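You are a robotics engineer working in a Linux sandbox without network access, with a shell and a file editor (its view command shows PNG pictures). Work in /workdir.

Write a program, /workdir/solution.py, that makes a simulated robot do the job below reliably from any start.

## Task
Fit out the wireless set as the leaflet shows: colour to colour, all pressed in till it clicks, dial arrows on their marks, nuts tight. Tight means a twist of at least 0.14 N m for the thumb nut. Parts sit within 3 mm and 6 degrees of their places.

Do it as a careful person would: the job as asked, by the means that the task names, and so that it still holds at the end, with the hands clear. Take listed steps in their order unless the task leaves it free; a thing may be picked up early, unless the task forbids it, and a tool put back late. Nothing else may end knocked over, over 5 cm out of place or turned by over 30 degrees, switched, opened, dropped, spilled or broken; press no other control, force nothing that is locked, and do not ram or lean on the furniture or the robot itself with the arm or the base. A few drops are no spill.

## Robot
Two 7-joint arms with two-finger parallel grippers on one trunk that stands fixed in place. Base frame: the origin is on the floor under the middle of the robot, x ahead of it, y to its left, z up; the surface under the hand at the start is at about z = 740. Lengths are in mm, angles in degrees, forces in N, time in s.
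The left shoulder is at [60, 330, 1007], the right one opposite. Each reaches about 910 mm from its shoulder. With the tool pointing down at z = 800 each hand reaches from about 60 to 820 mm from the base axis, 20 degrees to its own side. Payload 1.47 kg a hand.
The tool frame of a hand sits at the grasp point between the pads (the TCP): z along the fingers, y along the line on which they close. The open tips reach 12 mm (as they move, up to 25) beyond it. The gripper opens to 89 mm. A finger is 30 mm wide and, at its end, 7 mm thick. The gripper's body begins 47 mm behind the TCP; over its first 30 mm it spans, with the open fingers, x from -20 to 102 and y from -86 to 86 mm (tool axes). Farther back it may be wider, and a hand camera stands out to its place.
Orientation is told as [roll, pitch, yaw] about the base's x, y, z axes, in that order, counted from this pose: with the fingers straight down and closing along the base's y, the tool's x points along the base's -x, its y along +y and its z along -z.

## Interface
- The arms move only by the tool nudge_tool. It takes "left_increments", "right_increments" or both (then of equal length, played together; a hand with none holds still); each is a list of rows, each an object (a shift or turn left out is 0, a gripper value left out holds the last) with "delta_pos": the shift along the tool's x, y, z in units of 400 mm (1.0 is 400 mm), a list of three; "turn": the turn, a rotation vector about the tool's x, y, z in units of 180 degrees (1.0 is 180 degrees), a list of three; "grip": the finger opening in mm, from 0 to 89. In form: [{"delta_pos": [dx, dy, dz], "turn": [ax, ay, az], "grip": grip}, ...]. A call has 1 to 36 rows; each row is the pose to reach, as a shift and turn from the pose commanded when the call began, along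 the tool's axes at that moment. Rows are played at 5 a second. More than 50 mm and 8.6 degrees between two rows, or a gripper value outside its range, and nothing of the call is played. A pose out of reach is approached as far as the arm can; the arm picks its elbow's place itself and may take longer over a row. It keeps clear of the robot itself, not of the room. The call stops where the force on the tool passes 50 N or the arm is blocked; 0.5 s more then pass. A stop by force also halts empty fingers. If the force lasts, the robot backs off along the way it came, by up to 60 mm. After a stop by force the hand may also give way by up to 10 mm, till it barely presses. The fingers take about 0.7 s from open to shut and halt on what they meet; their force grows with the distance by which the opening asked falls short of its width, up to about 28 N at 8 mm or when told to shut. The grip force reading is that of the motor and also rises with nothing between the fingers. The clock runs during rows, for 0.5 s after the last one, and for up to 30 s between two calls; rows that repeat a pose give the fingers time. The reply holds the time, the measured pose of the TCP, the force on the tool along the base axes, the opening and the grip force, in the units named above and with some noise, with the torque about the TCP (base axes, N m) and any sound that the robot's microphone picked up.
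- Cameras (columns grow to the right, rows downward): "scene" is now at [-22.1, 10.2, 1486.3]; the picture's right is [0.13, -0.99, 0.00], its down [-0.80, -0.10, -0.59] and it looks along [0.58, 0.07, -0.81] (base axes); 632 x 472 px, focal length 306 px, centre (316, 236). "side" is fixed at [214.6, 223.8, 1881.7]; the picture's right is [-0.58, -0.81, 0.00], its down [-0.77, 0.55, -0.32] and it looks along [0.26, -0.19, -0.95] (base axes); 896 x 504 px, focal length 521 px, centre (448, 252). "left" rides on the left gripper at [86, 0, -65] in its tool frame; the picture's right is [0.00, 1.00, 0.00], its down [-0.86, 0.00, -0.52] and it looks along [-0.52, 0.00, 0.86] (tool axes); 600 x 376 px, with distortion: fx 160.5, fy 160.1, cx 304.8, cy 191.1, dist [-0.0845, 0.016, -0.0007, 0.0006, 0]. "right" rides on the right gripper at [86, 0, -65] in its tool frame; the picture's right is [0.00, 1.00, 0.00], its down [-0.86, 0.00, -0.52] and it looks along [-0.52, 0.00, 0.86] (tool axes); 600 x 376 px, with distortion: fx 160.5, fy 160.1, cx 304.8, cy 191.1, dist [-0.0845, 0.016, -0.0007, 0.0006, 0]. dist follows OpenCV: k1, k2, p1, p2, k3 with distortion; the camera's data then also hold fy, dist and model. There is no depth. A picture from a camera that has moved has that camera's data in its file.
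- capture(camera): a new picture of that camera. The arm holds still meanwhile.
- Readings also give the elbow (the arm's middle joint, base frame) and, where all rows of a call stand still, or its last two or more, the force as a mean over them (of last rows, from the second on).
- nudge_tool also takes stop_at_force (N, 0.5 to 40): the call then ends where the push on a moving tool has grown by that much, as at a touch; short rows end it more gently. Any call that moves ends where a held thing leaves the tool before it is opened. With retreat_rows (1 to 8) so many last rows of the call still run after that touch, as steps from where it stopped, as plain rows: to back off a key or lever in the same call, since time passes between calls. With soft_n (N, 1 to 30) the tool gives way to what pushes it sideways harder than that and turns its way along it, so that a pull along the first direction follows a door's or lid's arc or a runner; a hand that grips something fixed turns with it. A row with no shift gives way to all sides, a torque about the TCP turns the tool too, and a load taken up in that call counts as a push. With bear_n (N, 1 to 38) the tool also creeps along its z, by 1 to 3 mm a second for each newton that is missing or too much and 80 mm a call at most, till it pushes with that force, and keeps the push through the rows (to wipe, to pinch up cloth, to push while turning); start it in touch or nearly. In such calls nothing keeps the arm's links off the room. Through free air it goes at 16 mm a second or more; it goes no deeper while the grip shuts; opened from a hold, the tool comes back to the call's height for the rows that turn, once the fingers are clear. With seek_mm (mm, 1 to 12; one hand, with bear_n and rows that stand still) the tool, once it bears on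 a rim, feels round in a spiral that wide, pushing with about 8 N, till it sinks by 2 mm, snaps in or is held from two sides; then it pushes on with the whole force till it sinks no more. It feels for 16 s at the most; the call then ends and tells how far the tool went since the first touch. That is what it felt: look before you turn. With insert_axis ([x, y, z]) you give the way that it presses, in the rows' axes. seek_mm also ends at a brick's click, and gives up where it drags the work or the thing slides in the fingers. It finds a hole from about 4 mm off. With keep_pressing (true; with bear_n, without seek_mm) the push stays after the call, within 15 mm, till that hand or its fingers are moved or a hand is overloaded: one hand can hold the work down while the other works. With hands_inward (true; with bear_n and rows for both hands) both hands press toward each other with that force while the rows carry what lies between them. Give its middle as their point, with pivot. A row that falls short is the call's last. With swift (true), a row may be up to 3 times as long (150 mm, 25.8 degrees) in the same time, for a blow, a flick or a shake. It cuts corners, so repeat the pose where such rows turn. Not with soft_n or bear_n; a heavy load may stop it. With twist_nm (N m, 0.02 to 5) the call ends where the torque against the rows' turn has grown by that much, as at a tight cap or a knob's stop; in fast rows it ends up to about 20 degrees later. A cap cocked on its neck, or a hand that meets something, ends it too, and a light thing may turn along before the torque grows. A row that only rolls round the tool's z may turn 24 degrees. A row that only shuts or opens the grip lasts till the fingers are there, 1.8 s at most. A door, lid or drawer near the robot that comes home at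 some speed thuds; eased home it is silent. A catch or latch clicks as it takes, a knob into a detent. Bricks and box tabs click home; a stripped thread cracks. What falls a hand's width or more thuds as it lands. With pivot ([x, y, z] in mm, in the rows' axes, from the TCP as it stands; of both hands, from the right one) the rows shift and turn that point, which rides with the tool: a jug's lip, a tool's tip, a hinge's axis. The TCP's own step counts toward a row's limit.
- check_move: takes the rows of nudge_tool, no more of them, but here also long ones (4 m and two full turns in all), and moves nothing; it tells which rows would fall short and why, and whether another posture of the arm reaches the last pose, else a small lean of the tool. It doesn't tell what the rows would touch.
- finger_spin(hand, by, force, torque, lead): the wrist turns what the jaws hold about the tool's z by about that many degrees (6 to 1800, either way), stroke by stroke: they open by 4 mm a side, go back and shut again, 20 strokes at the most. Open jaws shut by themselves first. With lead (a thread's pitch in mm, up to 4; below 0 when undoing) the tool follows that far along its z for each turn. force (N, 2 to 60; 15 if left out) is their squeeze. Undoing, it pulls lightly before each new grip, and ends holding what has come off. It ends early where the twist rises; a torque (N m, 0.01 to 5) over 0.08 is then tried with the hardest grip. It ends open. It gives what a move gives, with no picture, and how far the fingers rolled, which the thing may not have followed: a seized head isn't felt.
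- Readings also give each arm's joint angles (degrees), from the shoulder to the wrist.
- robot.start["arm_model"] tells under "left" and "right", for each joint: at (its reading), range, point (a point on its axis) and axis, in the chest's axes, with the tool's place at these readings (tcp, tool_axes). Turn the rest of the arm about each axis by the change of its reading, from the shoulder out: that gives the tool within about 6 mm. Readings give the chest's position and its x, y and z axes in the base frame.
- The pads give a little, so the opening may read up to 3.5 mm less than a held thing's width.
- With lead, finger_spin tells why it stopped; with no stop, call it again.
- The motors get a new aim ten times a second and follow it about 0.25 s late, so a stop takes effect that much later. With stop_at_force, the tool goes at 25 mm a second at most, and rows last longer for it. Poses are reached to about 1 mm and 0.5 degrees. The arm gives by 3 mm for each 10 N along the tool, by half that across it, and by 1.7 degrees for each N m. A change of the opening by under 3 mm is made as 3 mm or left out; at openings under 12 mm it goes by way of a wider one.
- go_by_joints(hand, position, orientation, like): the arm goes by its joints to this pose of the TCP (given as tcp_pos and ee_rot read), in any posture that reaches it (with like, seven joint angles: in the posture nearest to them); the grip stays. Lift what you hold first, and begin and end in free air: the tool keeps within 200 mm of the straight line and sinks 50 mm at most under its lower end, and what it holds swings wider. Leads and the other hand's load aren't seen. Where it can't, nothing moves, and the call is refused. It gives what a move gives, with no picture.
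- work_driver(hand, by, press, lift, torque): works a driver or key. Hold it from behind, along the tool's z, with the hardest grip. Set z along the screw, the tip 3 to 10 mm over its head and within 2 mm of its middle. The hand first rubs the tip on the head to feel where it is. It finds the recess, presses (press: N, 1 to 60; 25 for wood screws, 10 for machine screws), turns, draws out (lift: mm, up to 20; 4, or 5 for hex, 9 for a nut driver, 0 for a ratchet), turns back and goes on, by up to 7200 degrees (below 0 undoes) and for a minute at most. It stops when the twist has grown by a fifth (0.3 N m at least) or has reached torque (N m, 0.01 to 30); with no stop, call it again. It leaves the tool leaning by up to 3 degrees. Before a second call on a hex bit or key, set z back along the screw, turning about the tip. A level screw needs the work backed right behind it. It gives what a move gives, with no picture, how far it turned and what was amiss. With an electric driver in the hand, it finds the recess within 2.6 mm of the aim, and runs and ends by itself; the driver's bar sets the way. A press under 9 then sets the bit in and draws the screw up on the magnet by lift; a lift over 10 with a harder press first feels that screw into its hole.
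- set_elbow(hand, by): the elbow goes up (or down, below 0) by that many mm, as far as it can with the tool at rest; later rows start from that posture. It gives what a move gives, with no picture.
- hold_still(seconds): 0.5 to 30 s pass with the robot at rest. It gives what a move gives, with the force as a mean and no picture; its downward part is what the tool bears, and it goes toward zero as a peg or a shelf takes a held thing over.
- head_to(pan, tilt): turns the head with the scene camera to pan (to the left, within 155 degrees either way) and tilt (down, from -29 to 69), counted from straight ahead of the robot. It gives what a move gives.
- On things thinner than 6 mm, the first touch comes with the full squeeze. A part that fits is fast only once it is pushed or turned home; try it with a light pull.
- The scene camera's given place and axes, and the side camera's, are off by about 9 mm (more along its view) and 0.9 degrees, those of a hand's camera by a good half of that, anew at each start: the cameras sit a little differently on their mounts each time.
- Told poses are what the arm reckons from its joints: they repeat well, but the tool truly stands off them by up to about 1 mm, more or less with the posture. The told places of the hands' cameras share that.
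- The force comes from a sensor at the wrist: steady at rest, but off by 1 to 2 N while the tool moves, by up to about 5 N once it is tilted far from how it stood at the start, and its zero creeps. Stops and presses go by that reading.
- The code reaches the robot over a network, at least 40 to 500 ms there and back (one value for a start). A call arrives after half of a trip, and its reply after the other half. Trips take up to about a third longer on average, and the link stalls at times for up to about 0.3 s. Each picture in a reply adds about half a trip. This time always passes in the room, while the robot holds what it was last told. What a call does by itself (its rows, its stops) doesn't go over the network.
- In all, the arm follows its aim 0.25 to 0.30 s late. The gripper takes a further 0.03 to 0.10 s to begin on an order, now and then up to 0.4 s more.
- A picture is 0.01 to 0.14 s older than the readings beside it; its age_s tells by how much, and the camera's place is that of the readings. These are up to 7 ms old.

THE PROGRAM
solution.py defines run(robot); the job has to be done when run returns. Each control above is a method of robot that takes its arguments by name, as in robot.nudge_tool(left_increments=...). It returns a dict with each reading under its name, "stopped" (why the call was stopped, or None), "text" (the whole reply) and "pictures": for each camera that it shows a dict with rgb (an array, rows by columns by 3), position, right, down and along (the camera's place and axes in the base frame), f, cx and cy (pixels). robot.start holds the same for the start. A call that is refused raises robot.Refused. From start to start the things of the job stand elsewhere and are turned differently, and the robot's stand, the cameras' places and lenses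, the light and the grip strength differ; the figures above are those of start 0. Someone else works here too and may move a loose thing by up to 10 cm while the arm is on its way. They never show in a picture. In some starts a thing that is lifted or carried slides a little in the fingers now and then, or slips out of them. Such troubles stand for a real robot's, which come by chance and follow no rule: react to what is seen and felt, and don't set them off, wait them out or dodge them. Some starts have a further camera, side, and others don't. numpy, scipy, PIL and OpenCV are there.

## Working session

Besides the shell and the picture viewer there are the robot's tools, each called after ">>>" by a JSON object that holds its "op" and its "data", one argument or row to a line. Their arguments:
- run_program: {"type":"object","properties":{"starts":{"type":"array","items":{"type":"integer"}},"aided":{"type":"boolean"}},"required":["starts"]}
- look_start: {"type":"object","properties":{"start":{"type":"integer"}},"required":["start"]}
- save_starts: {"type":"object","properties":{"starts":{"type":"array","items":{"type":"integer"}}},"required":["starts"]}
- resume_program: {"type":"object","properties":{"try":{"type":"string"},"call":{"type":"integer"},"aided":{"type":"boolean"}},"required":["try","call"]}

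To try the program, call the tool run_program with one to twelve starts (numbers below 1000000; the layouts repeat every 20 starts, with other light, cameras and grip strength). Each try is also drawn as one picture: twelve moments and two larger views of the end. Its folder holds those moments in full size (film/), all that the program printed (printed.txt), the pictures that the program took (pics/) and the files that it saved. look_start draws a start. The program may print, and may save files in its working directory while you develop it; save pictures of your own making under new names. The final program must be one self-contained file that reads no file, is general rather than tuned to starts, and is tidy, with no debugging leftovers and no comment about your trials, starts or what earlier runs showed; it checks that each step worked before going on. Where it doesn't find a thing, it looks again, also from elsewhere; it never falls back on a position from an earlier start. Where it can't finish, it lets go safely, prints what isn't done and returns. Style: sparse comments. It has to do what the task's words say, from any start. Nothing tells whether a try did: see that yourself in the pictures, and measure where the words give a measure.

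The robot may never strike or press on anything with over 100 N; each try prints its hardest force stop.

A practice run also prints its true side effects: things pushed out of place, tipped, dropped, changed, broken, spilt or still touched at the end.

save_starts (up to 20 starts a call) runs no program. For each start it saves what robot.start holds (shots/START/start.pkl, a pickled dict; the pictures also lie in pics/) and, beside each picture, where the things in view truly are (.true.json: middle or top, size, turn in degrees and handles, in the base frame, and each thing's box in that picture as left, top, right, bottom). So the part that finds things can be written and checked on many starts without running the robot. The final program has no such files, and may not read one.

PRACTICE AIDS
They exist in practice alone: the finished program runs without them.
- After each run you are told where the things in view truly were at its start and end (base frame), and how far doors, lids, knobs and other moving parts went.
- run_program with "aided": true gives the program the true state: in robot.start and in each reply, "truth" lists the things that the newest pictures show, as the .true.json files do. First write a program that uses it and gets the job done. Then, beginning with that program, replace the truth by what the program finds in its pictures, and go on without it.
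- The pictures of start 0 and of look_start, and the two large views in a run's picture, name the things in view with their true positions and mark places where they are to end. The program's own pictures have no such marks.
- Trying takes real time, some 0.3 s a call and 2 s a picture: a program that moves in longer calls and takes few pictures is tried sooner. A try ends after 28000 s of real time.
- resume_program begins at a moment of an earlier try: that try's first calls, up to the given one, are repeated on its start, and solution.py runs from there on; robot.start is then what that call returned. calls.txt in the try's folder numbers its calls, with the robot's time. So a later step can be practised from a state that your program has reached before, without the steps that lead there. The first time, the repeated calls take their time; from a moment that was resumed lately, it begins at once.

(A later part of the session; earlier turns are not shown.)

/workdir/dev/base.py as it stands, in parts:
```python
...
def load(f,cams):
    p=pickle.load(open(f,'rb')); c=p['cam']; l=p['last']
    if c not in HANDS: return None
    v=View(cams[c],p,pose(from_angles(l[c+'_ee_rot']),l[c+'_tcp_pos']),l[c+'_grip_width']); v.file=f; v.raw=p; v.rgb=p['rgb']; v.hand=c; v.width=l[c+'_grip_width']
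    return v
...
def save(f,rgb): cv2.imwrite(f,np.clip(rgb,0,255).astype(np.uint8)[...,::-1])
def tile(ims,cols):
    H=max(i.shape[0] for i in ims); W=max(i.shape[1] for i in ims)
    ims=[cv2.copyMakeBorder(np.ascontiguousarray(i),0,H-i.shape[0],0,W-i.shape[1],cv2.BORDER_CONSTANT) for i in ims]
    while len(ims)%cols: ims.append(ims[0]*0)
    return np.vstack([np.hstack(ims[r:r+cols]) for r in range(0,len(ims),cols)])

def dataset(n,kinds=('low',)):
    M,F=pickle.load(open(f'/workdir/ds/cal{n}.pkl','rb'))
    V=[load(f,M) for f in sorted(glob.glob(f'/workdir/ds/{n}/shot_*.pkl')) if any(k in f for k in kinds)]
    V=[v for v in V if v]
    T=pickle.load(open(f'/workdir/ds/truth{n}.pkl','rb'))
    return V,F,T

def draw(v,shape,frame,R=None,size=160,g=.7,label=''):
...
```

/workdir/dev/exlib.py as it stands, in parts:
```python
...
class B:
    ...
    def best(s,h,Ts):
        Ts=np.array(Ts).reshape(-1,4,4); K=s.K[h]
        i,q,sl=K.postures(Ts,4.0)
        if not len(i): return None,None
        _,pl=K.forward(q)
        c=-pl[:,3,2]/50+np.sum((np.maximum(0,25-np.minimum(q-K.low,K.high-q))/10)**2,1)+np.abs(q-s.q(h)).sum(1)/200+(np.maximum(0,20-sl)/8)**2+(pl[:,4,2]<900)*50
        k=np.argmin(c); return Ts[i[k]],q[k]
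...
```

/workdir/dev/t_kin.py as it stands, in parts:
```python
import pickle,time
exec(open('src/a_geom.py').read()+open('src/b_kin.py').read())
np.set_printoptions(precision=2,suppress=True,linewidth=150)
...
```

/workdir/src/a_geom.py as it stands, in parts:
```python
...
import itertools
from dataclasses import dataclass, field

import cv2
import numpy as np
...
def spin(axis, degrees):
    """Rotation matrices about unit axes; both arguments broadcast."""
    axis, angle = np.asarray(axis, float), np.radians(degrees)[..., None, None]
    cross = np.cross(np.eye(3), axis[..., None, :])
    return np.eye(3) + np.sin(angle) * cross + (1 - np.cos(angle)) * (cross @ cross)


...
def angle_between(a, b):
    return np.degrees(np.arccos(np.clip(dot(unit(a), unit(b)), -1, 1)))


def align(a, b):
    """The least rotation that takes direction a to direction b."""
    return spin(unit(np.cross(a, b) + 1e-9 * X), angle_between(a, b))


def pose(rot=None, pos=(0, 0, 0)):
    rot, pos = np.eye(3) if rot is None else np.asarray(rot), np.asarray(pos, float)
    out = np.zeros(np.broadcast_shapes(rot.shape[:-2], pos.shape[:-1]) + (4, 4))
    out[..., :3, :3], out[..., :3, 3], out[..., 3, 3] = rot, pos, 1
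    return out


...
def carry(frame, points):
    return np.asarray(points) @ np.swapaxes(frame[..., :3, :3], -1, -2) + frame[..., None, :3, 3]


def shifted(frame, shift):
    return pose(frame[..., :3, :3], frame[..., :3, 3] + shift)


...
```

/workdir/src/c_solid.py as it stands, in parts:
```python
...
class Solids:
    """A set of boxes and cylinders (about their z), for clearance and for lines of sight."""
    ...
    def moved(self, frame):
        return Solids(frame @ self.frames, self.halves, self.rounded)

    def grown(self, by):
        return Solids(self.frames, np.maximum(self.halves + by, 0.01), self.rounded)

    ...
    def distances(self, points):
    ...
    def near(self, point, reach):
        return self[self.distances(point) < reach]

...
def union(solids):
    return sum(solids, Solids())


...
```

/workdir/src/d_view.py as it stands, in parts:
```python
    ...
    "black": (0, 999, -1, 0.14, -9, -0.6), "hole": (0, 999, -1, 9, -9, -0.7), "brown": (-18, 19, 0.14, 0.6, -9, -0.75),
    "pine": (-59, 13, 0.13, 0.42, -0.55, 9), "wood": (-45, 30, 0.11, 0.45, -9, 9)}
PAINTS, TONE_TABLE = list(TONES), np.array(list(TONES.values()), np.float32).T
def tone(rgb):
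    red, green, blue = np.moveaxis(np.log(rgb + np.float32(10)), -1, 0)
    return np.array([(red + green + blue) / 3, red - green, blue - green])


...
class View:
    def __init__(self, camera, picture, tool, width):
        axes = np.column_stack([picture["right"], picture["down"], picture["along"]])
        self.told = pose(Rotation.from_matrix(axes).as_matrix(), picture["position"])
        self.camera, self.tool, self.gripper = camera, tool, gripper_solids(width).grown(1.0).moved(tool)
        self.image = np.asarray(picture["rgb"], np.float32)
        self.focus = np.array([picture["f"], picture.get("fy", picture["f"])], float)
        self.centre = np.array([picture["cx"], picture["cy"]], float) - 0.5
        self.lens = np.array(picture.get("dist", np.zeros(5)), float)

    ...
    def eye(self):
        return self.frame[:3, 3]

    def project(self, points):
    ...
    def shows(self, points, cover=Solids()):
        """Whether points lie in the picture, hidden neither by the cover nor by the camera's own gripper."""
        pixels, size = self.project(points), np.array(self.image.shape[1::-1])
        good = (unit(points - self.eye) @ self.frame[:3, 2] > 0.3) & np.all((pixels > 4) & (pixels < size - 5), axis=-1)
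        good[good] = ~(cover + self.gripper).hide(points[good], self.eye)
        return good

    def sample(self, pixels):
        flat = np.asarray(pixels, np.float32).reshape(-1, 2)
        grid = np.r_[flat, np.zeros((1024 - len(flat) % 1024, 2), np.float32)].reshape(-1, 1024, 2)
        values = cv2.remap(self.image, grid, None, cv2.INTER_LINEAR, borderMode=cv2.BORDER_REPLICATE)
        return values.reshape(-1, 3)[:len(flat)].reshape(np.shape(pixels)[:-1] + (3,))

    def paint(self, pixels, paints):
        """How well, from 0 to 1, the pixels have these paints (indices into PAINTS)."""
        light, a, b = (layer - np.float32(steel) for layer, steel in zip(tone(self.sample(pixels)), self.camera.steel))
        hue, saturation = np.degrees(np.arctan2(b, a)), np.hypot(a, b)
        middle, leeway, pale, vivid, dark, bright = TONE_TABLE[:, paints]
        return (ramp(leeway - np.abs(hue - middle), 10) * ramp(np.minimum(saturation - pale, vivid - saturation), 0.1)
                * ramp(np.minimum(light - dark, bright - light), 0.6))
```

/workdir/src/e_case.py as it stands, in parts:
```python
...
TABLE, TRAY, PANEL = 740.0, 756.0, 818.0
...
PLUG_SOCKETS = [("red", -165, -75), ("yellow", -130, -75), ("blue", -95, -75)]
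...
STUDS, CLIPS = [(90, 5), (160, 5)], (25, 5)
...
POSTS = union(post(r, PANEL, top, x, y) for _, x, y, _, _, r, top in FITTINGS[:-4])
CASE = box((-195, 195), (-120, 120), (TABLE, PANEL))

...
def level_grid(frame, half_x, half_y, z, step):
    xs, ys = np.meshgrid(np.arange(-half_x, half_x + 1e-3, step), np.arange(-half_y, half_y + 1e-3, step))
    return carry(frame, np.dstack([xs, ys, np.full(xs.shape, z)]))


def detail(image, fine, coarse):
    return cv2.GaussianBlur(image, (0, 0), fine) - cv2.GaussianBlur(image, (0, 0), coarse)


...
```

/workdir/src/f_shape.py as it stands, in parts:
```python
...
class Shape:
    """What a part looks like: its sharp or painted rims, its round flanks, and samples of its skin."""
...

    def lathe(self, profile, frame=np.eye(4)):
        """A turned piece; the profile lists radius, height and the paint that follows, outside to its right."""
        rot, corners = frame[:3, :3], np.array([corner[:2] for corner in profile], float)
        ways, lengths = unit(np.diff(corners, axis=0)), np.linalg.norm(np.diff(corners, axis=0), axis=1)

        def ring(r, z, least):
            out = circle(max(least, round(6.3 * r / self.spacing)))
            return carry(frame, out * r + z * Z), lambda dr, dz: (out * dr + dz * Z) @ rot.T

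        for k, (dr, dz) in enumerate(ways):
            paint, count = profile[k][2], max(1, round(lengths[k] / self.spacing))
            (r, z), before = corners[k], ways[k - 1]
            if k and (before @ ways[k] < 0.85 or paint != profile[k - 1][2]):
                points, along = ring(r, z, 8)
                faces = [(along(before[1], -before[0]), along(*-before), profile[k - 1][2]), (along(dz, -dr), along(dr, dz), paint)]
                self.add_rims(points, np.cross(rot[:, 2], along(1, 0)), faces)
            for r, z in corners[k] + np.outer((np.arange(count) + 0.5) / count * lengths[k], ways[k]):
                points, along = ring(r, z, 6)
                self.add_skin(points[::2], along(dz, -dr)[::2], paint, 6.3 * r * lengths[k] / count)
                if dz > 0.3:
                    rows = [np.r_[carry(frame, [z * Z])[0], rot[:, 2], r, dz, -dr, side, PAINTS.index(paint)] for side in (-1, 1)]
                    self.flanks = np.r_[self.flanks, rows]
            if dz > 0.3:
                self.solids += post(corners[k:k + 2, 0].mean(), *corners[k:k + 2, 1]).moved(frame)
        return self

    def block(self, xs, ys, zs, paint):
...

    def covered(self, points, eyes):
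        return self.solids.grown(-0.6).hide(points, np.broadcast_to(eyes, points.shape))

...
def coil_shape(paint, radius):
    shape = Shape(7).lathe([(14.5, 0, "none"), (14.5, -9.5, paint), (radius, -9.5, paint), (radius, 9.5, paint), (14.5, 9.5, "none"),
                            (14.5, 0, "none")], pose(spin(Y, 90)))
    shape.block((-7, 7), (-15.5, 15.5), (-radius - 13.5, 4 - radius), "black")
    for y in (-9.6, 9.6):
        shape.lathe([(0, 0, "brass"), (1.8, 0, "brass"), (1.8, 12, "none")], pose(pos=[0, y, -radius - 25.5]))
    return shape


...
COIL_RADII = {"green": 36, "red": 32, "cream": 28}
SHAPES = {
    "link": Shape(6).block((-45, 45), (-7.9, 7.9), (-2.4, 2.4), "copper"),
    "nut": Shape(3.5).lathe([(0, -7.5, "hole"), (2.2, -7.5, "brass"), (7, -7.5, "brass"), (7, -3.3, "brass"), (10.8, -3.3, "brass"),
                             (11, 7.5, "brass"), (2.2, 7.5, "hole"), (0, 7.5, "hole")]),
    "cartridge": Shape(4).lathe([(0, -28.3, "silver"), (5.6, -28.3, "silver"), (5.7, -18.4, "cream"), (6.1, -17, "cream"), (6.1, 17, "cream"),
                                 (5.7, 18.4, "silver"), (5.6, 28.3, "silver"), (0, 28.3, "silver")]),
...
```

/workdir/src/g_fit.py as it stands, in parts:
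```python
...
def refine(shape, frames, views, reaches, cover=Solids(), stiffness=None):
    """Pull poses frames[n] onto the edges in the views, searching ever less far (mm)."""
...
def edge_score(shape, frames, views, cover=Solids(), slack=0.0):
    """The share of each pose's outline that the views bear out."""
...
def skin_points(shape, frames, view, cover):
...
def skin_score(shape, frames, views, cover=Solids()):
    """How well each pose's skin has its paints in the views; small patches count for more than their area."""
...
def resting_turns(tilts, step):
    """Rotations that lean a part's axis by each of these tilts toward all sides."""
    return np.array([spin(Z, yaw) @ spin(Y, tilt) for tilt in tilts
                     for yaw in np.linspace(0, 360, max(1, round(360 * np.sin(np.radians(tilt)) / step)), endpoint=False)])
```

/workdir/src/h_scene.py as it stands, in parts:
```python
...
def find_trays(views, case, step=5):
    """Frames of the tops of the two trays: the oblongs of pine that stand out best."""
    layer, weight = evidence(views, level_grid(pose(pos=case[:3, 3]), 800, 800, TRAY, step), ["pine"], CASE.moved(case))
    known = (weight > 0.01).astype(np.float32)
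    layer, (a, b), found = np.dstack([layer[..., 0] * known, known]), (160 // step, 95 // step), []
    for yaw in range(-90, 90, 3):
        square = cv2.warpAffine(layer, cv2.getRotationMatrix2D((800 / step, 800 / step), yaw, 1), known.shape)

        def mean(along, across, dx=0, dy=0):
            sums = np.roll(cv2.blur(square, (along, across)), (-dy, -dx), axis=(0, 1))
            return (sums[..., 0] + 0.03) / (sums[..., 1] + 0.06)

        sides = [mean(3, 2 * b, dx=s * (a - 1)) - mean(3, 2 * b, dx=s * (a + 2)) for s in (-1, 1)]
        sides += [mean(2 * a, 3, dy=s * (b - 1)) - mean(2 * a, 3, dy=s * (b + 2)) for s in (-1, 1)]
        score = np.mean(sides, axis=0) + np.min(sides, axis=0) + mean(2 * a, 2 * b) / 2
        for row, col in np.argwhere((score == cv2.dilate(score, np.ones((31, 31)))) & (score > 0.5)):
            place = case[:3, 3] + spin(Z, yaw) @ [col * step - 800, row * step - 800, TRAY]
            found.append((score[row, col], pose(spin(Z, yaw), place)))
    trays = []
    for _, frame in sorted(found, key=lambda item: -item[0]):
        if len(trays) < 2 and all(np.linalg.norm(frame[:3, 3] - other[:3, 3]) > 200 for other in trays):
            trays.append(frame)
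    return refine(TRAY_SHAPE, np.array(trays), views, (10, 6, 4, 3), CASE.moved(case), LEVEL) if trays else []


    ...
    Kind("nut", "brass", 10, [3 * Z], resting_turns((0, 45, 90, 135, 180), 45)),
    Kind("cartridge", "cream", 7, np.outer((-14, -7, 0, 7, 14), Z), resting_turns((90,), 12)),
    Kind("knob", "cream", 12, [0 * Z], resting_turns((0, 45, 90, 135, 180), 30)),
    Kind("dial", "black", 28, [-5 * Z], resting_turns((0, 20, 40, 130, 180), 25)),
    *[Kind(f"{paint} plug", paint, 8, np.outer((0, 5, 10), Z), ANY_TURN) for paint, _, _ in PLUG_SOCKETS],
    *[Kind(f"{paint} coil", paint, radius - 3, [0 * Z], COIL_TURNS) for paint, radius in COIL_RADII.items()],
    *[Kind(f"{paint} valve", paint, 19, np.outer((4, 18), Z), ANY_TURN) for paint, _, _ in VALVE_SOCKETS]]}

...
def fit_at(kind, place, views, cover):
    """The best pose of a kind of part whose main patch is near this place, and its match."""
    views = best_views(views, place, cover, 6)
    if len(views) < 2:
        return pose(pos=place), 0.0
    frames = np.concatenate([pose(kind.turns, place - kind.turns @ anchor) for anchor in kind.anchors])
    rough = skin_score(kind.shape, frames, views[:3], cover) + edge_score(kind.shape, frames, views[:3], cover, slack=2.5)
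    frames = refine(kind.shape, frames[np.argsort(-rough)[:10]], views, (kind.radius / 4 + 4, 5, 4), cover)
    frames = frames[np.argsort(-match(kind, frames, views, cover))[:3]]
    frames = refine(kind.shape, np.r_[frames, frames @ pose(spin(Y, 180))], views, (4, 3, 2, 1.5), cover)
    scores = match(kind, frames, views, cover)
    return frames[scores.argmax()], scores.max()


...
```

View /workdir/v/a.png

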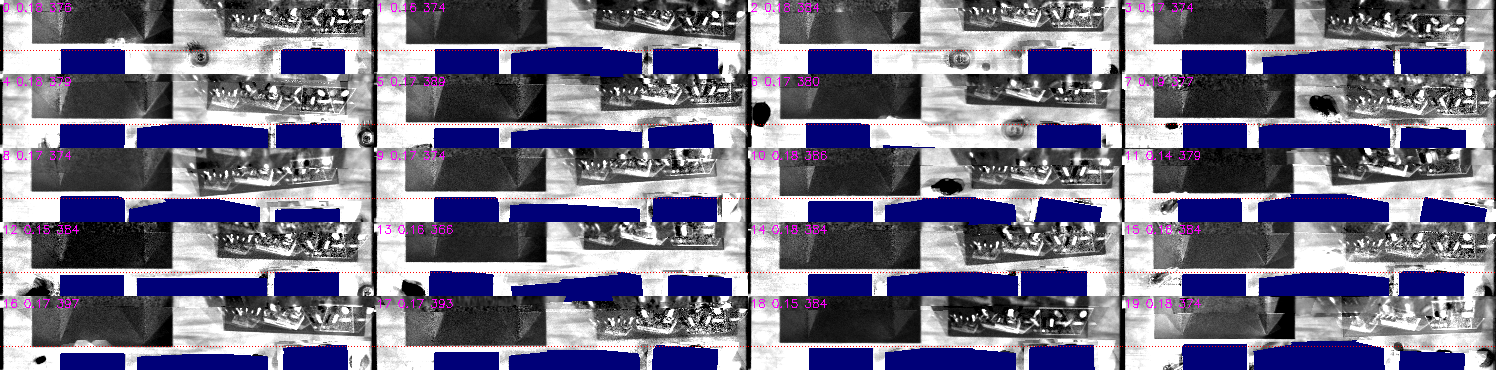

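```bash
cd /workdir && export OMP_NUM_THREADS=1 && python - <<'E'
import re
p='src/d_view.py'; s=open(p).read()
s=s.replace('self.image = np.asarray(picture["rgb"], np.float32)','self.image = np.asarray(picture["rgb"], np.uint8)')
s=s.replace('return values.reshape(-1, 3)[:len(flat)].reshape(np.shape(pixels)[:-1] + (3,))','return values.reshape(-1, 3)[:len(flat)].reshape(np.shape(pixels)[:-1] + (3,)).astype(np.float32)')
s=s.replace('''    def paint(self, pixels, paints):
        """How well, from 0 to 1, the pixels have these paints (indices into PAINTS)."""
        light, a, b = (layer - np.float32(steel) for layer, steel in zip(tone(self.sample(pixels)), self.camera.steel))
''','''    def tones(self, pixels):
        return [layer - np.float32(steel) for layer, steel in zip(tone(self.sample(pixels)), self.camera.steel)]

    def paint(self, pixels, paints):
        """How well, from 0 to 1, the pixels have these paints (indices into PAINTS)."""
        light, a, b = self.tones(pixels)
''')
s=s.replace('''"pine": (-59, 13, 0.13, 0.42, -0.55, 9), "wood": (-45, 30, 0.11, 0.45, -9, 9)}''','''"pine": (-59, 13, 0.13, 0.42, -0.55, 9), "wood": (-45, 30, 0.11, 0.45, -9, 9), "white": (0, 999, -1, 0.2, -0.7, 9)}''')
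open(p,'w').write(s)
p='src/f_shape.py'; s=open(p).read()
s=s.replace('''    def lathe(self, profile, frame=np.eye(4)):''','''    def lathe(self, profile, frame=np.eye(4), solid=True):''')
s=s.replace('''            if dz > 0.3:
                self.solids += post''','''            if dz > 0.3 and solid:
                self.solids += post''')
s=s.replace('''pose(pos=[0, y, -radius - 25.5]))''','''pose(pos=[0, y, -radius - 25.5]), solid=False)''')
s=s.replace('''    def covered(self, points, eyes):''','''    @cached_property
    def hull(self):
        points = np.r_[self.rims[:, :3], self.skin[:, :3]]
        return points[self.solids.distance(points) < 3]

    def covered(self, points, eyes):''')
open(p,'w').write(s)
p='src/a_geom.py'; s=open(p).read()
s=s.replace('from dataclasses import dataclass, field\n','from dataclasses import dataclass, field\nfrom functools import cached_property\n')
open(p,'w').write(s)
E
cat > src/h_room.py <<'E'
# ---------------------------------------------------------------- the work place

LEVEL = np.diag([0.01, 0.01, 1e5, 1e5, 1e5, 0.01])
TRAY_SHAPE, RACK_SHAPE = Shape(20).block((-160, 160), (-95, 95), (-16, 0), "pine"), Shape(6)
for ring in itertools.product((36, 121), (-42.5, 42.5)):
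    RACK_SHAPE.lathe([(20.5, 0, "pine"), (20.5, 6, "pine"), (15, 6, "pine"), (15, 0, "pine")], pose(pos=[*ring, 0]))


def blend(views, points, read, cover, reach=1e4, wanted=None):
    """The mean of what read(view, pixels) gives at each point, the near views counting most, and its weight."""
    total, weight = 0, np.zeros(points.shape[:-1] + (1,), np.float32)
    for view in views:
        distance = np.linalg.norm(points - view.eye, axis=-1)
        seen = distance < reach
        if wanted:
            seen[seen] = wanted(view.eye, points[seen])
        seen[seen] = view.shows(points[seen], cover)
        trust = (250 / np.maximum(distance[seen, None], 220)) ** 3
        values = read(view, view.project(points[seen])[:, None])
        total = total + np.zeros(points.shape[:-1] + values.shape[1:], np.float32)
        total[seen] += trust * values
        weight[seen] += trust
    return total / (weight + 0.01), weight[..., 0]


def painted(*paints):
    return lambda view, pixels: view.paint(pixels, np.array([PAINTS.index(paint) for paint in paints]))


def corners_of(solids):
    signs = np.array(list(itertools.product((-1, 1), repeat=3)))
    return carry(solids.frames, solids.halves[:, None] * signs).reshape(-1, 3)


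def find_trays(views, case, step=5):
    """Frames of the tops of the two trays: the oblongs of pine that stand out best."""
    layer, weight = blend(views, level_grid(pose(pos=case[:3, 3]), 800, 800, TRAY, step), painted("pine"), CASE.moved(case))
    known = (weight > 0.01).astype(np.float32)
    layer, (a, b), found = np.dstack([layer[..., 0] * known, known]), (160 // step, 95 // step), []
    for yaw in range(-90, 90, 3):
        square = cv2.warpAffine(layer, cv2.getRotationMatrix2D((800 / step, 800 / step), yaw, 1), known.shape)

        def mean(along, across, dx=0, dy=0):
            sums = np.roll(cv2.blur(square, (along, across)), (-dy, -dx), axis=(0, 1))
            return (sums[..., 0] + 0.03) / (sums[..., 1] + 0.06)

        sides = [mean(3, 2 * b, dx=s * (a - 1)) - mean(3, 2 * b, dx=s * (a + 2)) for s in (-1, 1)]
        sides += [mean(2 * a, 3, dy=s * (b - 1)) - mean(2 * a, 3, dy=s * (b + 2)) for s in (-1, 1)]
        score = np.mean(sides, axis=0) + np.min(sides, axis=0) + mean(2 * a, 2 * b) / 2
        for row, col in np.argwhere((score == cv2.dilate(score, np.ones((31, 31)))) & (score > 0.5)):
            place = case[:3, 3] + spin(Z, yaw) @ [col * step - 800, row * step - 800, TRAY]
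            found.append((score[row, col], pose(spin(Z, yaw), place)))
    trays = []
    for _, frame in sorted(found, key=lambda item: -item[0]):
        if len(trays) < 2 and all(np.linalg.norm(frame[:3, 3] - other[:3, 3]) > 200 for other in trays):
            trays.append(frame)
    return np.array(trays).reshape(-1, 4, 4)


class Room:
    """The table with the case and the trays on it, and the bounds within which the hands keep."""

    def __init__(self, case, trays):
        self.case, self.trays, self.extras = case, trays, Solids()
        low, high = self.spread()
        self.near, self.right, self.left, self.far = low[0] - 150, low[1] - 150, high[1] + 150, high[0]
        self.back = box((self.far + 5, self.far + 400), (-2000, 2000), (TABLE, 1035))

    def blocks(self):
        return CASE.moved(self.case) + union(TRAY_SHAPE.solids.moved(tray) for tray in self.trays)

    def spread(self):
        return np.sort(corners_of(self.blocks()), axis=0)[[0, -1]]

    def ground(self):
        table = box((self.near - 6, self.far + 400), (self.right - 6, self.left + 6), (TABLE - 60, TABLE))
        return table + self.blocks() + self.extras + (POSTS + CLIP_SOLIDS).moved(self.case)

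    def walls(self):
        beside = [box((0, 1500), (edge + way * gap, edge + way * 900), (0, top))
                  for edge, way in ((self.right, -1), (self.left, 1)) for gap, top in ((50, 800), (260, 1100))]
        return self.back + union(beside)

    def level(self, points):
        """The height of the table, tray or panel at these places."""
        blocks = self.blocks()
        over = blocks.distances(points * (1, 1, 0) + (TABLE + 8) * Z) < 0
        return np.max(np.where(over, blocks.frames[:, 2, 3] + blocks.halves[:, 2], TABLE), axis=-1)

    def inside(self, points, by=0.0):
        return (points[..., 0] > self.near + by) & (points[..., 1] > self.right + by) & (points[..., 1] < self.left - by)

    def measure(self, views, step=3):
        """Refine the trays, and find the valve rack and the table's edges."""
        self.trays = refine(TRAY_SHAPE, self.trays, views, (10, 6, 4, 3, 2), CASE.moved(self.case), LEVEL)
        racks = np.concatenate([self.trays, self.trays @ pose(spin(Z, 180))])
        self.extras = RACK_SHAPE.solids.moved(racks[edge_score(RACK_SHAPE, racks, views).argmax()])
        low, high = self.spread()
        grid = level_grid(pose(pos=(low + high) / 2 * (1, 1, 0)), 450, 900, TABLE, step)
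        wood, weight = blend(views, grid, painted("wood"), self.blocks().grown(2))
        wood, xs, ys = np.where(weight > 0.01, wood[..., 0], 0.5), grid[0, :, 0], grid[:, 0, 1]

        def edge(places, share, start, way):
            beyond = places[(way * (places - start) > 10) & (share < 0.3)]
            return way * np.min(way * beyond, initial=way * start + 250)

        self.near, self.far = edge(xs, wood[(ys > low[1]) & (ys < high[1])].mean(axis=0), low[0], -1), high[0]
        share = wood[:, (xs > low[0]) & (xs < high[0])].mean(axis=1)
        self.right, self.left = edge(ys, share, low[1], -1), edge(ys, share, high[1], 1)

    def measure_back(self, views, cover, step=3):
        """Wall off what is not bare wood behind the work."""
        grid = level_grid(pose(pos=[self.far + 30, (self.left + self.right) / 2, 0]), 120, (self.left - self.right) / 2 - 15, TABLE, step)
        red, weight = blend(views, grid, lambda view, pixels: view.tones(pixels)[1], self.blocks().grown(2) + cover.grown(4))
        red, xs, ys, seen = red[..., 0], grid[0, :, 0], grid[:, 0, 1], weight > 0.02
        other = seen & (red < 0.45 * np.median(red[seen & (xs < self.far - 20)])) & (xs > self.far - 6)
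        other = ndimage.binary_opening(other, np.ones((3, 2)))
        starts = ndimage.grey_closing(np.where(other, xs, xs[-1]).min(axis=1), 21, mode="nearest")
        starts = ndimage.grey_opening(starts, 11, mode="nearest") // 10 * 10 - 2
        cuts = np.r_[0, np.nonzero(np.diff(starts))[0] + 1, len(ys) - 1]
        self.back = union(box((starts[a], self.far + 400), (ys[a] - 8, ys[b] + 8), (TABLE, 1035)) for a, b in zip(cuts, cuts[1:]))


E
cat > src/i_find.py <<'E'
# ---------------------------------------------------------------- finding the parts

@dataclass(eq=False)
class Kind:
    """A kind of part: the paint, radius, places and heights of its main patch, its likely turns, and the tilts at which it rests."""
    name: str
    paint: str
    radius: float
    anchors: list
    heights: tuple
    turns: np.ndarray
    rests: tuple
    raised: float = 0.0
    round: bool = True

    @property
    def shape(self):
        return SHAPES[self.name]


ANY_TURN = resting_turns((0, 22, 45, 68, 90, 112, 135, 158, 180), 22)
COIL_TURNS = (resting_turns((0, 30, 60, 90), 24)[:, None] @ spin(Z, np.arange(0, 360, 30)) @ spin(Y, 90)).reshape(-1, 3, 3)
KINDS = {kind.name: kind for kind in [
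    *[Kind(f"{paint} coil", paint, radius - 3, [0 * Z], (16, 32), COIL_TURNS, (0, 90, -90), round=False) for paint, radius in COIL_RADII.items()],
    *[Kind(f"{paint} valve", paint, 19, np.outer((4, 18), Z), (32, 64), ANY_TURN, (0, 82.5)) for paint in ("blue", "orange", "silver")],
    Kind("link", "copper", 8, np.outer((-32, -16, 0, 16, 32), X), (8,), spin(Z, np.arange(0, 180, 10)), (0,), 8, False),
    Kind("dial", "black", 28, [-5 * Z], (8, 16), resting_turns((0, 20, 40, 130, 180), 25), (0, 180)),
    Kind("cartridge", "cream", 7, np.outer((-14, -7, 0, 7, 14), Z), (8,), resting_turns((90,), 12), (90,), 4),
    *[Kind(f"{paint} plug", paint, 8, np.outer((0, 5, 10), Z), (8,), ANY_TURN, (89, 180)) for paint, _, _ in PLUG_SOCKETS],
    Kind("nut", "brass", 10, [3 * Z], (8,), resting_turns((0, 45, 90, 135, 180), 45), (0, 46, 90, 180)),
    Kind("knob", "cream", 12, [0 * Z], (16,), resting_turns((0, 45, 90, 135, 180), 30), (0, 90, 180))]}


@dataclass(eq=False)
class Part:
    kind: Kind
    frame: np.ndarray = None
    score: float = 0.0

    @property
    def solids(self):
        return Solids() if self.frame is None else self.kind.shape.solids.moved(self.frame)


def levelled(kind, frames):
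    """Round parts spun about their axis till their y lies level."""
    return frames @ pose(spin(Z, np.degrees(np.arctan2(-frames[..., 2, 1], -frames[..., 2, 0])) * kind.round))


def gaps(kind, frames, ground):
    return ground.distance(carry(frames, kind.shape.hull)).min(axis=-1)


def settled(kind, frames, ground):
    """The nearest poses in which the part rests squarely."""
    frames = levelled(kind, frames)
    ups, rests = frames[:, 2, :3], spin(Y, np.array(kind.rests))[:, 2]
    frames = frames @ pose(align(rests[(ups @ rests.T).argmax(axis=1)], ups))
    gap = gaps(kind, frames, ground)
    return shifted(frames, np.outer(np.where(np.abs(gap - kind.raised) < np.abs(gap), kind.raised, 0) - gap, Z))


def match(kind, frames, views, cover, ground=None):
    """How well the views bear out each pose; less for one that floats above the ground or cuts into it."""
    score = np.sqrt(edge_score(kind.shape, frames, views, cover) * skin_score(kind.shape, frames, views, cover))
    if ground is None:
        return score
    gap = gaps(kind, frames, ground)
    return score / np.sqrt(1 + (np.minimum(gap + 0.7, 0) / 4) ** 2 + (np.maximum(gap - kind.raised - 1, 0) / 12) ** 2)


def best_views(views, place, cover, count):
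    seeing = [view for view in views if view.shows(place[None] + 6 * Z, cover)[0]]
    return sorted(seeing, key=lambda view: np.linalg.norm(view.eye - place))[:count]


def polish(kind, frames, views, cover, ground):
    """The best pose near these or their reverses, free or resting squarely, and its match."""
    free = refine(kind.shape, np.r_[frames, frames @ pose(spin(Y, 180))], views, (4, 3, 2, 1.5), cover)
    square = refine(kind.shape, settled(kind, free, ground), views, (3, 2, 1.5), cover, LEVEL)
    frames = np.r_[free, square]
    scores = match(kind, frames, views, cover, ground) * np.repeat([1, 1.04], len(free))
    return levelled(kind, frames[scores.argmax()]), scores.max()


def fit_at(kind, place, views, cover, ground):
    """The best pose of a kind of part whose main patch is near this place, and its match."""
    cover, ground = cover.near(place, 130), ground.near(place, 70)
    views = best_views(views, place, cover, 6)
    if len(views) < 2:
        return pose(pos=place), 0.0
    frames = np.concatenate([pose(kind.turns, place - kind.turns @ anchor) for anchor in kind.anchors])
    frames = shifted(frames, np.outer(np.clip(-gaps(kind, frames, ground), -8, 8), Z))
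    rough = skin_score(kind.shape, frames, views[:3], cover) + edge_score(kind.shape, frames, views[:3], cover, slack=2.5)
    rough /= 1 + (np.minimum(gaps(kind, frames, ground), 0) / 12) ** 2
    frames = refine(kind.shape, frames[np.argsort(-rough)[:10]], views, (kind.radius / 4 + 4, 5, 4), cover)
    return polish(kind, frames[np.argsort(-match(kind, frames, views, cover, ground))[:3]], views, cover, ground)


def find_parts(parts, others, views, room, low, high, step=4):
    """Look for the parts between the bounds, big and gaudy ones first, and give each the pose that matches best."""
    def on_wood(eye, points):
        behind = eye + (points - eye) * ((eye[2] - TABLE) / (eye[2] - points[:, 2:]))
        return (room.inside(behind) & (CASE.moved(room.case).distance(behind + 20 * Z) > 0)) | (points[:, 2] > PANEL)

    grid = level_grid(pose(pos=[*(low + high)[:2] / 2, 0]), *(high - low)[:2] / 2, 0, step)
    grid[..., 2] = room.level(grid)
    kinds, layers = [kind for kind in KINDS.values() if any(part.kind is kind for part in parts)], {}
    for height in {height for kind in kinds for height in kind.heights}:
        paints = sorted({kind.paint for kind in kinds if height in kind.heights})
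        volume, weight = blend(views, grid + height * Z, painted(*paints), room.blocks().grown(-1), 340, on_wood)
        layers.update({(paint, height): volume[..., k] * (weight > 0.3) * (grid[..., 2] <= high[2]) for k, paint in enumerate(paints)})
    taken, ground = union(part.solids for part in others), room.ground()
    for kind in kinds:
        size, wanted, found = kind.radius / step, [part for part in parts if part.kind is kind], []
        score = np.array([detail(layers[kind.paint, height], 0.6 * size, 1.3 * size) for height in kind.heights])
        peaks = (score == ndimage.maximum_filter(score, (3, round(2 * size) + 1, round(2 * size) + 1))) & (score > 0.05)
        places = (grid + np.array(kind.heights)[:, None, None, None] * Z)[peaks][np.argsort(-score[peaks])]
        for place in places[taken.distance(places) > 2][:len(wanted) + 4]:
            frame, fit = fit_at(kind, place, views, ground.grown(-1) + taken, ground + taken)
            found.append((fit, frame))
            if sum(fit > 0.6 for fit, _ in found) > len(wanted) - (len(wanted) == 1):
                break
        for fit, frame in sorted(found, key=lambda item: -item[0]):
            if wanted and fit > 0.3 and gaps(kind, frame, taken) > -4 and taken.distance(frame[:3, 3]) > 0:
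                part = wanted.pop(0)
                part.frame, part.score = frame, fit
                taken += part.solids


E
rm src/h_scene.py
python - <<'E'
p='/workdir/src/e_case.py'; s=open(p).read()
s=s.replace('CASE = box(','CLIP_SOLIDS = union(box((CLIPS[0] + 16 * side, CLIPS[0] + 32 * side), (CLIPS[1] - 9, CLIPS[1] + 9), (PANEL, 839)) for side in (-1, 1))\nCASE = box(')
open(p,'w').write(s)
E
cat > dev/t27.py <<'E'
exec(open('dev/base.py').read())
ORDER=['link','nut','nut','cartridge','knob','knob','dial','dial','red plug','yellow plug','blue plug','green coil','red coil','cream coil','silver valve','blue valve','silver valve','orange valve']
for n in map(int,sys.argv[1:]):
    V,F,T=dataset(n,('over','cal','low')); t0=time.time(); low=[v for v in V if 'low' in v.file]
    if os.path.exists(f'ds/R{n}.pkl'): room=pickle.load(open(f'ds/R{n}.pkl','rb'))
    else:
        room=Room(F,find_trays(V[:4],F)); room.measure(V[:4]+low); pickle.dump(room,open(f'ds/R{n}.pkl','wb'))
    t1=time.time(); parts=[Part(KINDS[k]) for k in ORDER]
    find_parts(parts,[],low,room,np.array([room.near-10,room.right-10,0]),np.array([room.far+110,room.left+10,TRAY+1])); t2=time.time()
    room.measure_back(V[:4]+low,union(p.solids for p in parts))
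    pickle.dump((room,[(p.kind.name,p.frame,p.score) for p in parts]),open(f'ds/found{n}.pkl','wb'))
    fits=pickle.load(open(f'ds/fit{n}.pkl','rb')); out=[f'-{p.kind.name}' for p in parts if p.frame is None]
    for k,f,t in fits:
        c=[p for p in parts if p.kind.name==k and p.frame is not None]
        if not c: continue
        p=min(c,key=lambda p:np.linalg.norm(p.frame[:3,3]-f[:3,3])); e=np.linalg.norm(p.frame[:3,3]-f[:3,3]); tilt=angle_between(p.frame[:3,2],Z)
        a=angle_between(p.frame[:3,2],f[:3,2]); a=min(a,180-a) if k in('link','cartridge') else a
        if e>2 or a>6: out.append(f'{k} e{e:.0f} a{a:.0f} t{tilt:.0f}/{t["tilt"]} s{p.score:.2f}')
    print(n,'%.0f %.0f'%(t1-t0,t2-t1),out,'low',[(p.kind.name,round(float(p.score),2)) for p in parts if 0<p.score<.45],flush=True)
E
(python dev/t27.py 0 1 2 3 4 5 6 7 8 9 > /tmp/a.txt 2>&1 & python dev/t27.py 10 11 12 13 14 15 16 17 18 19 > /tmp/b.txt 2>&1; wait; cat /tmp/a.txt /tmp/b.txt)
```

```text
0 5 13 ['-blue plug', 'knob e2 a172 t6/180 s0.69', 'knob e2 a179 t0/180 s0.68', 'cream coil e155 a91 t0/90 s0.32'] low [('dial', 0.43), ('dial', 0.4), ('cream coil', 0.32), ('silver valve', 0.41), ('silver valve', 0.36), ('orange valve', 0.39)]
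1 3 12 ['nut e6 a77 t99/46 s0.44', 'dial e140 a44 t39/16 s0.42', 'cream coil e398 a67 t127/90 s0.31', 'silver valve e88 a45 t83/83 s0.46'] low [('nut', 0.44), ('dial', 0.42), ('cream coil', 0.31), ('silver valve', 0.4)]
2 4 13 ['-cream coil', 'dial e97 a29 t0/29 s0.50'] low [('dial', 0.39), ('orange valve', 0.39)]
3 4 12 ['-cream coil', 'knob e6 a163 t18/180 s0.67'] low [('dial', 0.43), ('dial', 0.33)]
4 4 13 ['-cream coil', 'nut e4 a52 t46/0 s0.56', 'knob e227 a178 t180/0 s0.67', 'silver valve e6 a6 t83/83 s0.34'] low [('dial', 0.43), ('silver valve', 0.34), ('orange valve', 0.37)]
5 3 11 ['nut e1 a177 t0/180 s0.61', 'cream coil e456 a39 t50/90 s0.32'] low [('dial', 0.4), ('cream coil', 0.32), ('orange valve', 0.33)]
6 3 11 ['knob e2 a13 t10/0 s0.75', 'knob e1 a176 t90/90 s0.62', 'red coil e1 a26 t27/0 s0.58', 'cream coil e144 a59 t70/90 s0.35'] low [('dial', 0.4), ('cream coil', 0.35), ('silver valve', 0.43), ('orange valve', 0.45)]
7 3 11 ['yellow plug e3 a3 t89/89 s0.50', 'cream coil e400 a76 t74/0 s0.30'] low [('dial', 0.44), ('dial', 0.42), ('green coil', 0.44), ('cream coil', 0.3), ('silver valve', 0.39), ('blue valve', 0.44), ('silver valve', 0.36), ('orange valve', 0.38)]
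8 3 10 ['cream coil e396 a100 t101/0 s0.38'] low [('cream coil', 0.38), ('silver valve', 0.44)]
9 3 11 ['-cream coil', 'nut e1 a177 t0/180 s0.65', 'silver valve e2 a5 t83/83 s0.44'] low [('silver valve', 0.44)]
10 4 14 ['-cream coil'] low [('silver valve', 0.45), ('orange valve', 0.39)]
11 4 15 ['knob e2 a86 t90/90 s0.67', 'dial e204 a2 t0/0 s0.49', 'cream coil e412 a96 t45/90 s0.36'] low [('cream coil', 0.36), ('silver valve', 0.45), ('orange valve', 0.38)]
12 4 12 ['-cream coil', 'yellow plug e1 a7 t89/89 s0.76', 'silver valve e2 a1 t83/83 s0.48'] low [('dial', 0.44), ('silver valve', 0.38), ('orange valve', 0.41)]
13 4 11 ['cream coil e797 a106 t107/0 s0.34'] low [('dial', 0.44), ('dial', 0.43), ('cream coil', 0.34), ('orange valve', 0.43)]
14 3 12 ['nut e1 a84 t46/46 s0.67', 'knob e158 a179 t180/0 s0.71', 'cream coil e248 a108 t124/90 s0.36', 'silver valve e2 a5 t83/83 s0.41'] low [('dial', 0.42), ('cream coil', 0.36), ('silver valve', 0.41), ('silver valve', 0.35)]
15 3 11 ['-cream coil', 'knob e245 a180 t180/0 s0.67', 'silver valve e13 a12 t74/83 s0.39'] low [('silver valve', 0.45), ('silver valve', 0.39), ('orange valve', 0.43)]
16 3 12 ['-cream coil', 'link e1 a8 t0/0 s0.70', 'nut e1 a177 t0/180 s0.70', 'nut e2 a11 t12/0 s0.65', 'silver valve e3 a7 t83/83 s0.43'] low [('dial', 0.41), ('silver valve', 0.43), ('silver valve', 0.37), ('orange valve', 0.36)]
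17 3 11 ['knob e1 a179 t90/90 s0.67', 'dial e2 a2 t0/0 s0.42', 'cream coil e980 a80 t10/90 s0.32', 'silver valve e72 a8 t83/83 s0.43'] low [('dial', 0.44), ('dial', 0.42), ('cream coil', 0.32), ('silver valve', 0.43), ('silver valve', 0.34)]
18 3 10 ['nut e1 a175 t0/180 s0.63', 'dial e185 a5 t0/0 s0.54', 'cream coil e291 a89 t90/0 s0.44', 'silver valve e2 a6 t83/83 s0.50'] low [('dial', 0.41), ('cream coil', 0.44), ('orange valve', 0.32)]
19 3 10 ['cartridge e278 a19 t96/4 s0.32', 'knob e1 a10 t10/0 s0.56', 'cream coil e393 a108 t111/30 s0.33'] low [('cartridge', 0.32), ('dial', 0.37), ('dial', 0.33), ('cream coil', 0.33), ('silver valve', 0.42), ('silver valve', 0.4)]
```

```bash
cd /workdir && export OMP_NUM_THREADS=1 && cat > dev/t28.py <<'E'
exec(open('dev/base.py').read())
D={}; ims=[]
for n in range(20):
    V,F,T=dataset(n); room=pickle.load(open(f'ds/R{n}.pkl','rb')); g=room.ground()
    for k,f,t in pickle.load(open(f'ds/fit{n}.pkl','rb')):
        if k not in('cream coil','dial','silver valve','knob'): continue
        W=best_views(V,f[:3,3],g.grown(-1),6); sh=SHAPES[k]
        D.setdefault((k,'score'),[]).append([[edge_score(sh,f[None],W,g.grown(-1))[0],skin_score(sh,f[None],W,g.grown(-1))[0],gaps(KINDS[k],f,g)]])
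        for v in W:
            w,px,pa,we=skin_points(sh,f[None],v,g.grown(-1)); l,a,b=v.tones(px)
            for p in set(pa): D.setdefault((k,PAINTS[p]),[]).append(np.c_[l,np.hypot(a,b),np.degrees(np.arctan2(b,a))][pa==p])
        if n<8 and k=='cream coil' or n<4 and k=='dial': ims+=[draw(v,sh,f,size=200,label=f'{n}') for v in W[:2]]
for k,v in D.items(): print(k,np.percentile(np.concatenate(v),[10,30,50,70,90],axis=0).T.round(2).tolist())
save('v/a.png',tile(ims,8))
E
python dev/t28.py
```

```text
('knob', 'score') [[0.32, 0.48, 0.53, 0.56, 0.6], [0.65, 0.75, 0.77, 0.8, 0.84], [-1.55, -1.0, -0.86, -0.63, 0.23]]
('knob', 'cream') [[-0.92, -0.18, 0.18, 0.32, 0.46], [0.02, 0.05, 0.08, 0.15, 0.29], [-77.1, -65.33, -59.79, -53.63, -19.81]]
('knob', 'hole') [[-1.44, -0.98, -0.62, -0.39, -0.11], [0.06, 0.11, 0.16, 0.21, 0.39], [-77.65, -68.78, -64.31, -60.32, -53.01]]
('dial', 'score') [[0.21, 0.24, 0.26, 0.29, 0.32], [0.52, 0.58, 0.64, 0.68, 0.74], [-2.12, -1.34, -1.02, -0.74, 0.17]]
('dial', 'black') [[-2.22, -1.72, -1.26, -0.65, -0.04], [0.02, 0.04, 0.06, 0.1, 0.21], [-63.4, -14.19, 47.45, 83.53, 113.27]]
('cream coil', 'score') [[0.26, 0.38, 0.41, 0.44, 0.5], [0.42, 0.6, 0.67, 0.7, 0.82], [-1.82, -0.42, -0.04, 0.16, 0.4]]
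('cream coil', 'cream') [[-0.77, -0.03, 0.22, 0.35, 0.52], [0.03, 0.06, 0.08, 0.14, 0.29], [-78.74, -67.75, -61.5, -53.5, -38.46]]
('cream coil', 'black') [[-2.5, -1.81, -1.25, -0.76, -0.05], [0.03, 0.06, 0.09, 0.18, 0.57], [-85.85, -53.27, -12.9, 51.07, 102.56]]
('cream coil', 'brass') [[-1.54, -1.17, -0.78, -0.34, 0.09], [0.07, 0.23, 0.34, 0.48, 0.63], [-71.27, -64.4, -59.36, -52.61, -33.73]]
('silver valve', 'score') [[0.18, 0.22, 0.25, 0.26, 0.29], [0.64, 0.67, 0.68, 0.72, 0.79], [-2.2, -1.44, -1.24, -0.97, -0.59]]
('silver valve', 'silver') [[-1.28, -0.61, -0.27, 0.03, 0.38], [0.03, 0.05, 0.08, 0.19, 0.33], [-53.78, -42.74, -7.2, 87.2, 109.82]]
('silver valve', 'brown') [[-1.94, -1.6, -1.35, -1.12, -0.67], [0.13, 0.24, 0.32, 0.39, 0.5], [-39.08, -30.5, -23.94, -17.67, -2.77]]
```

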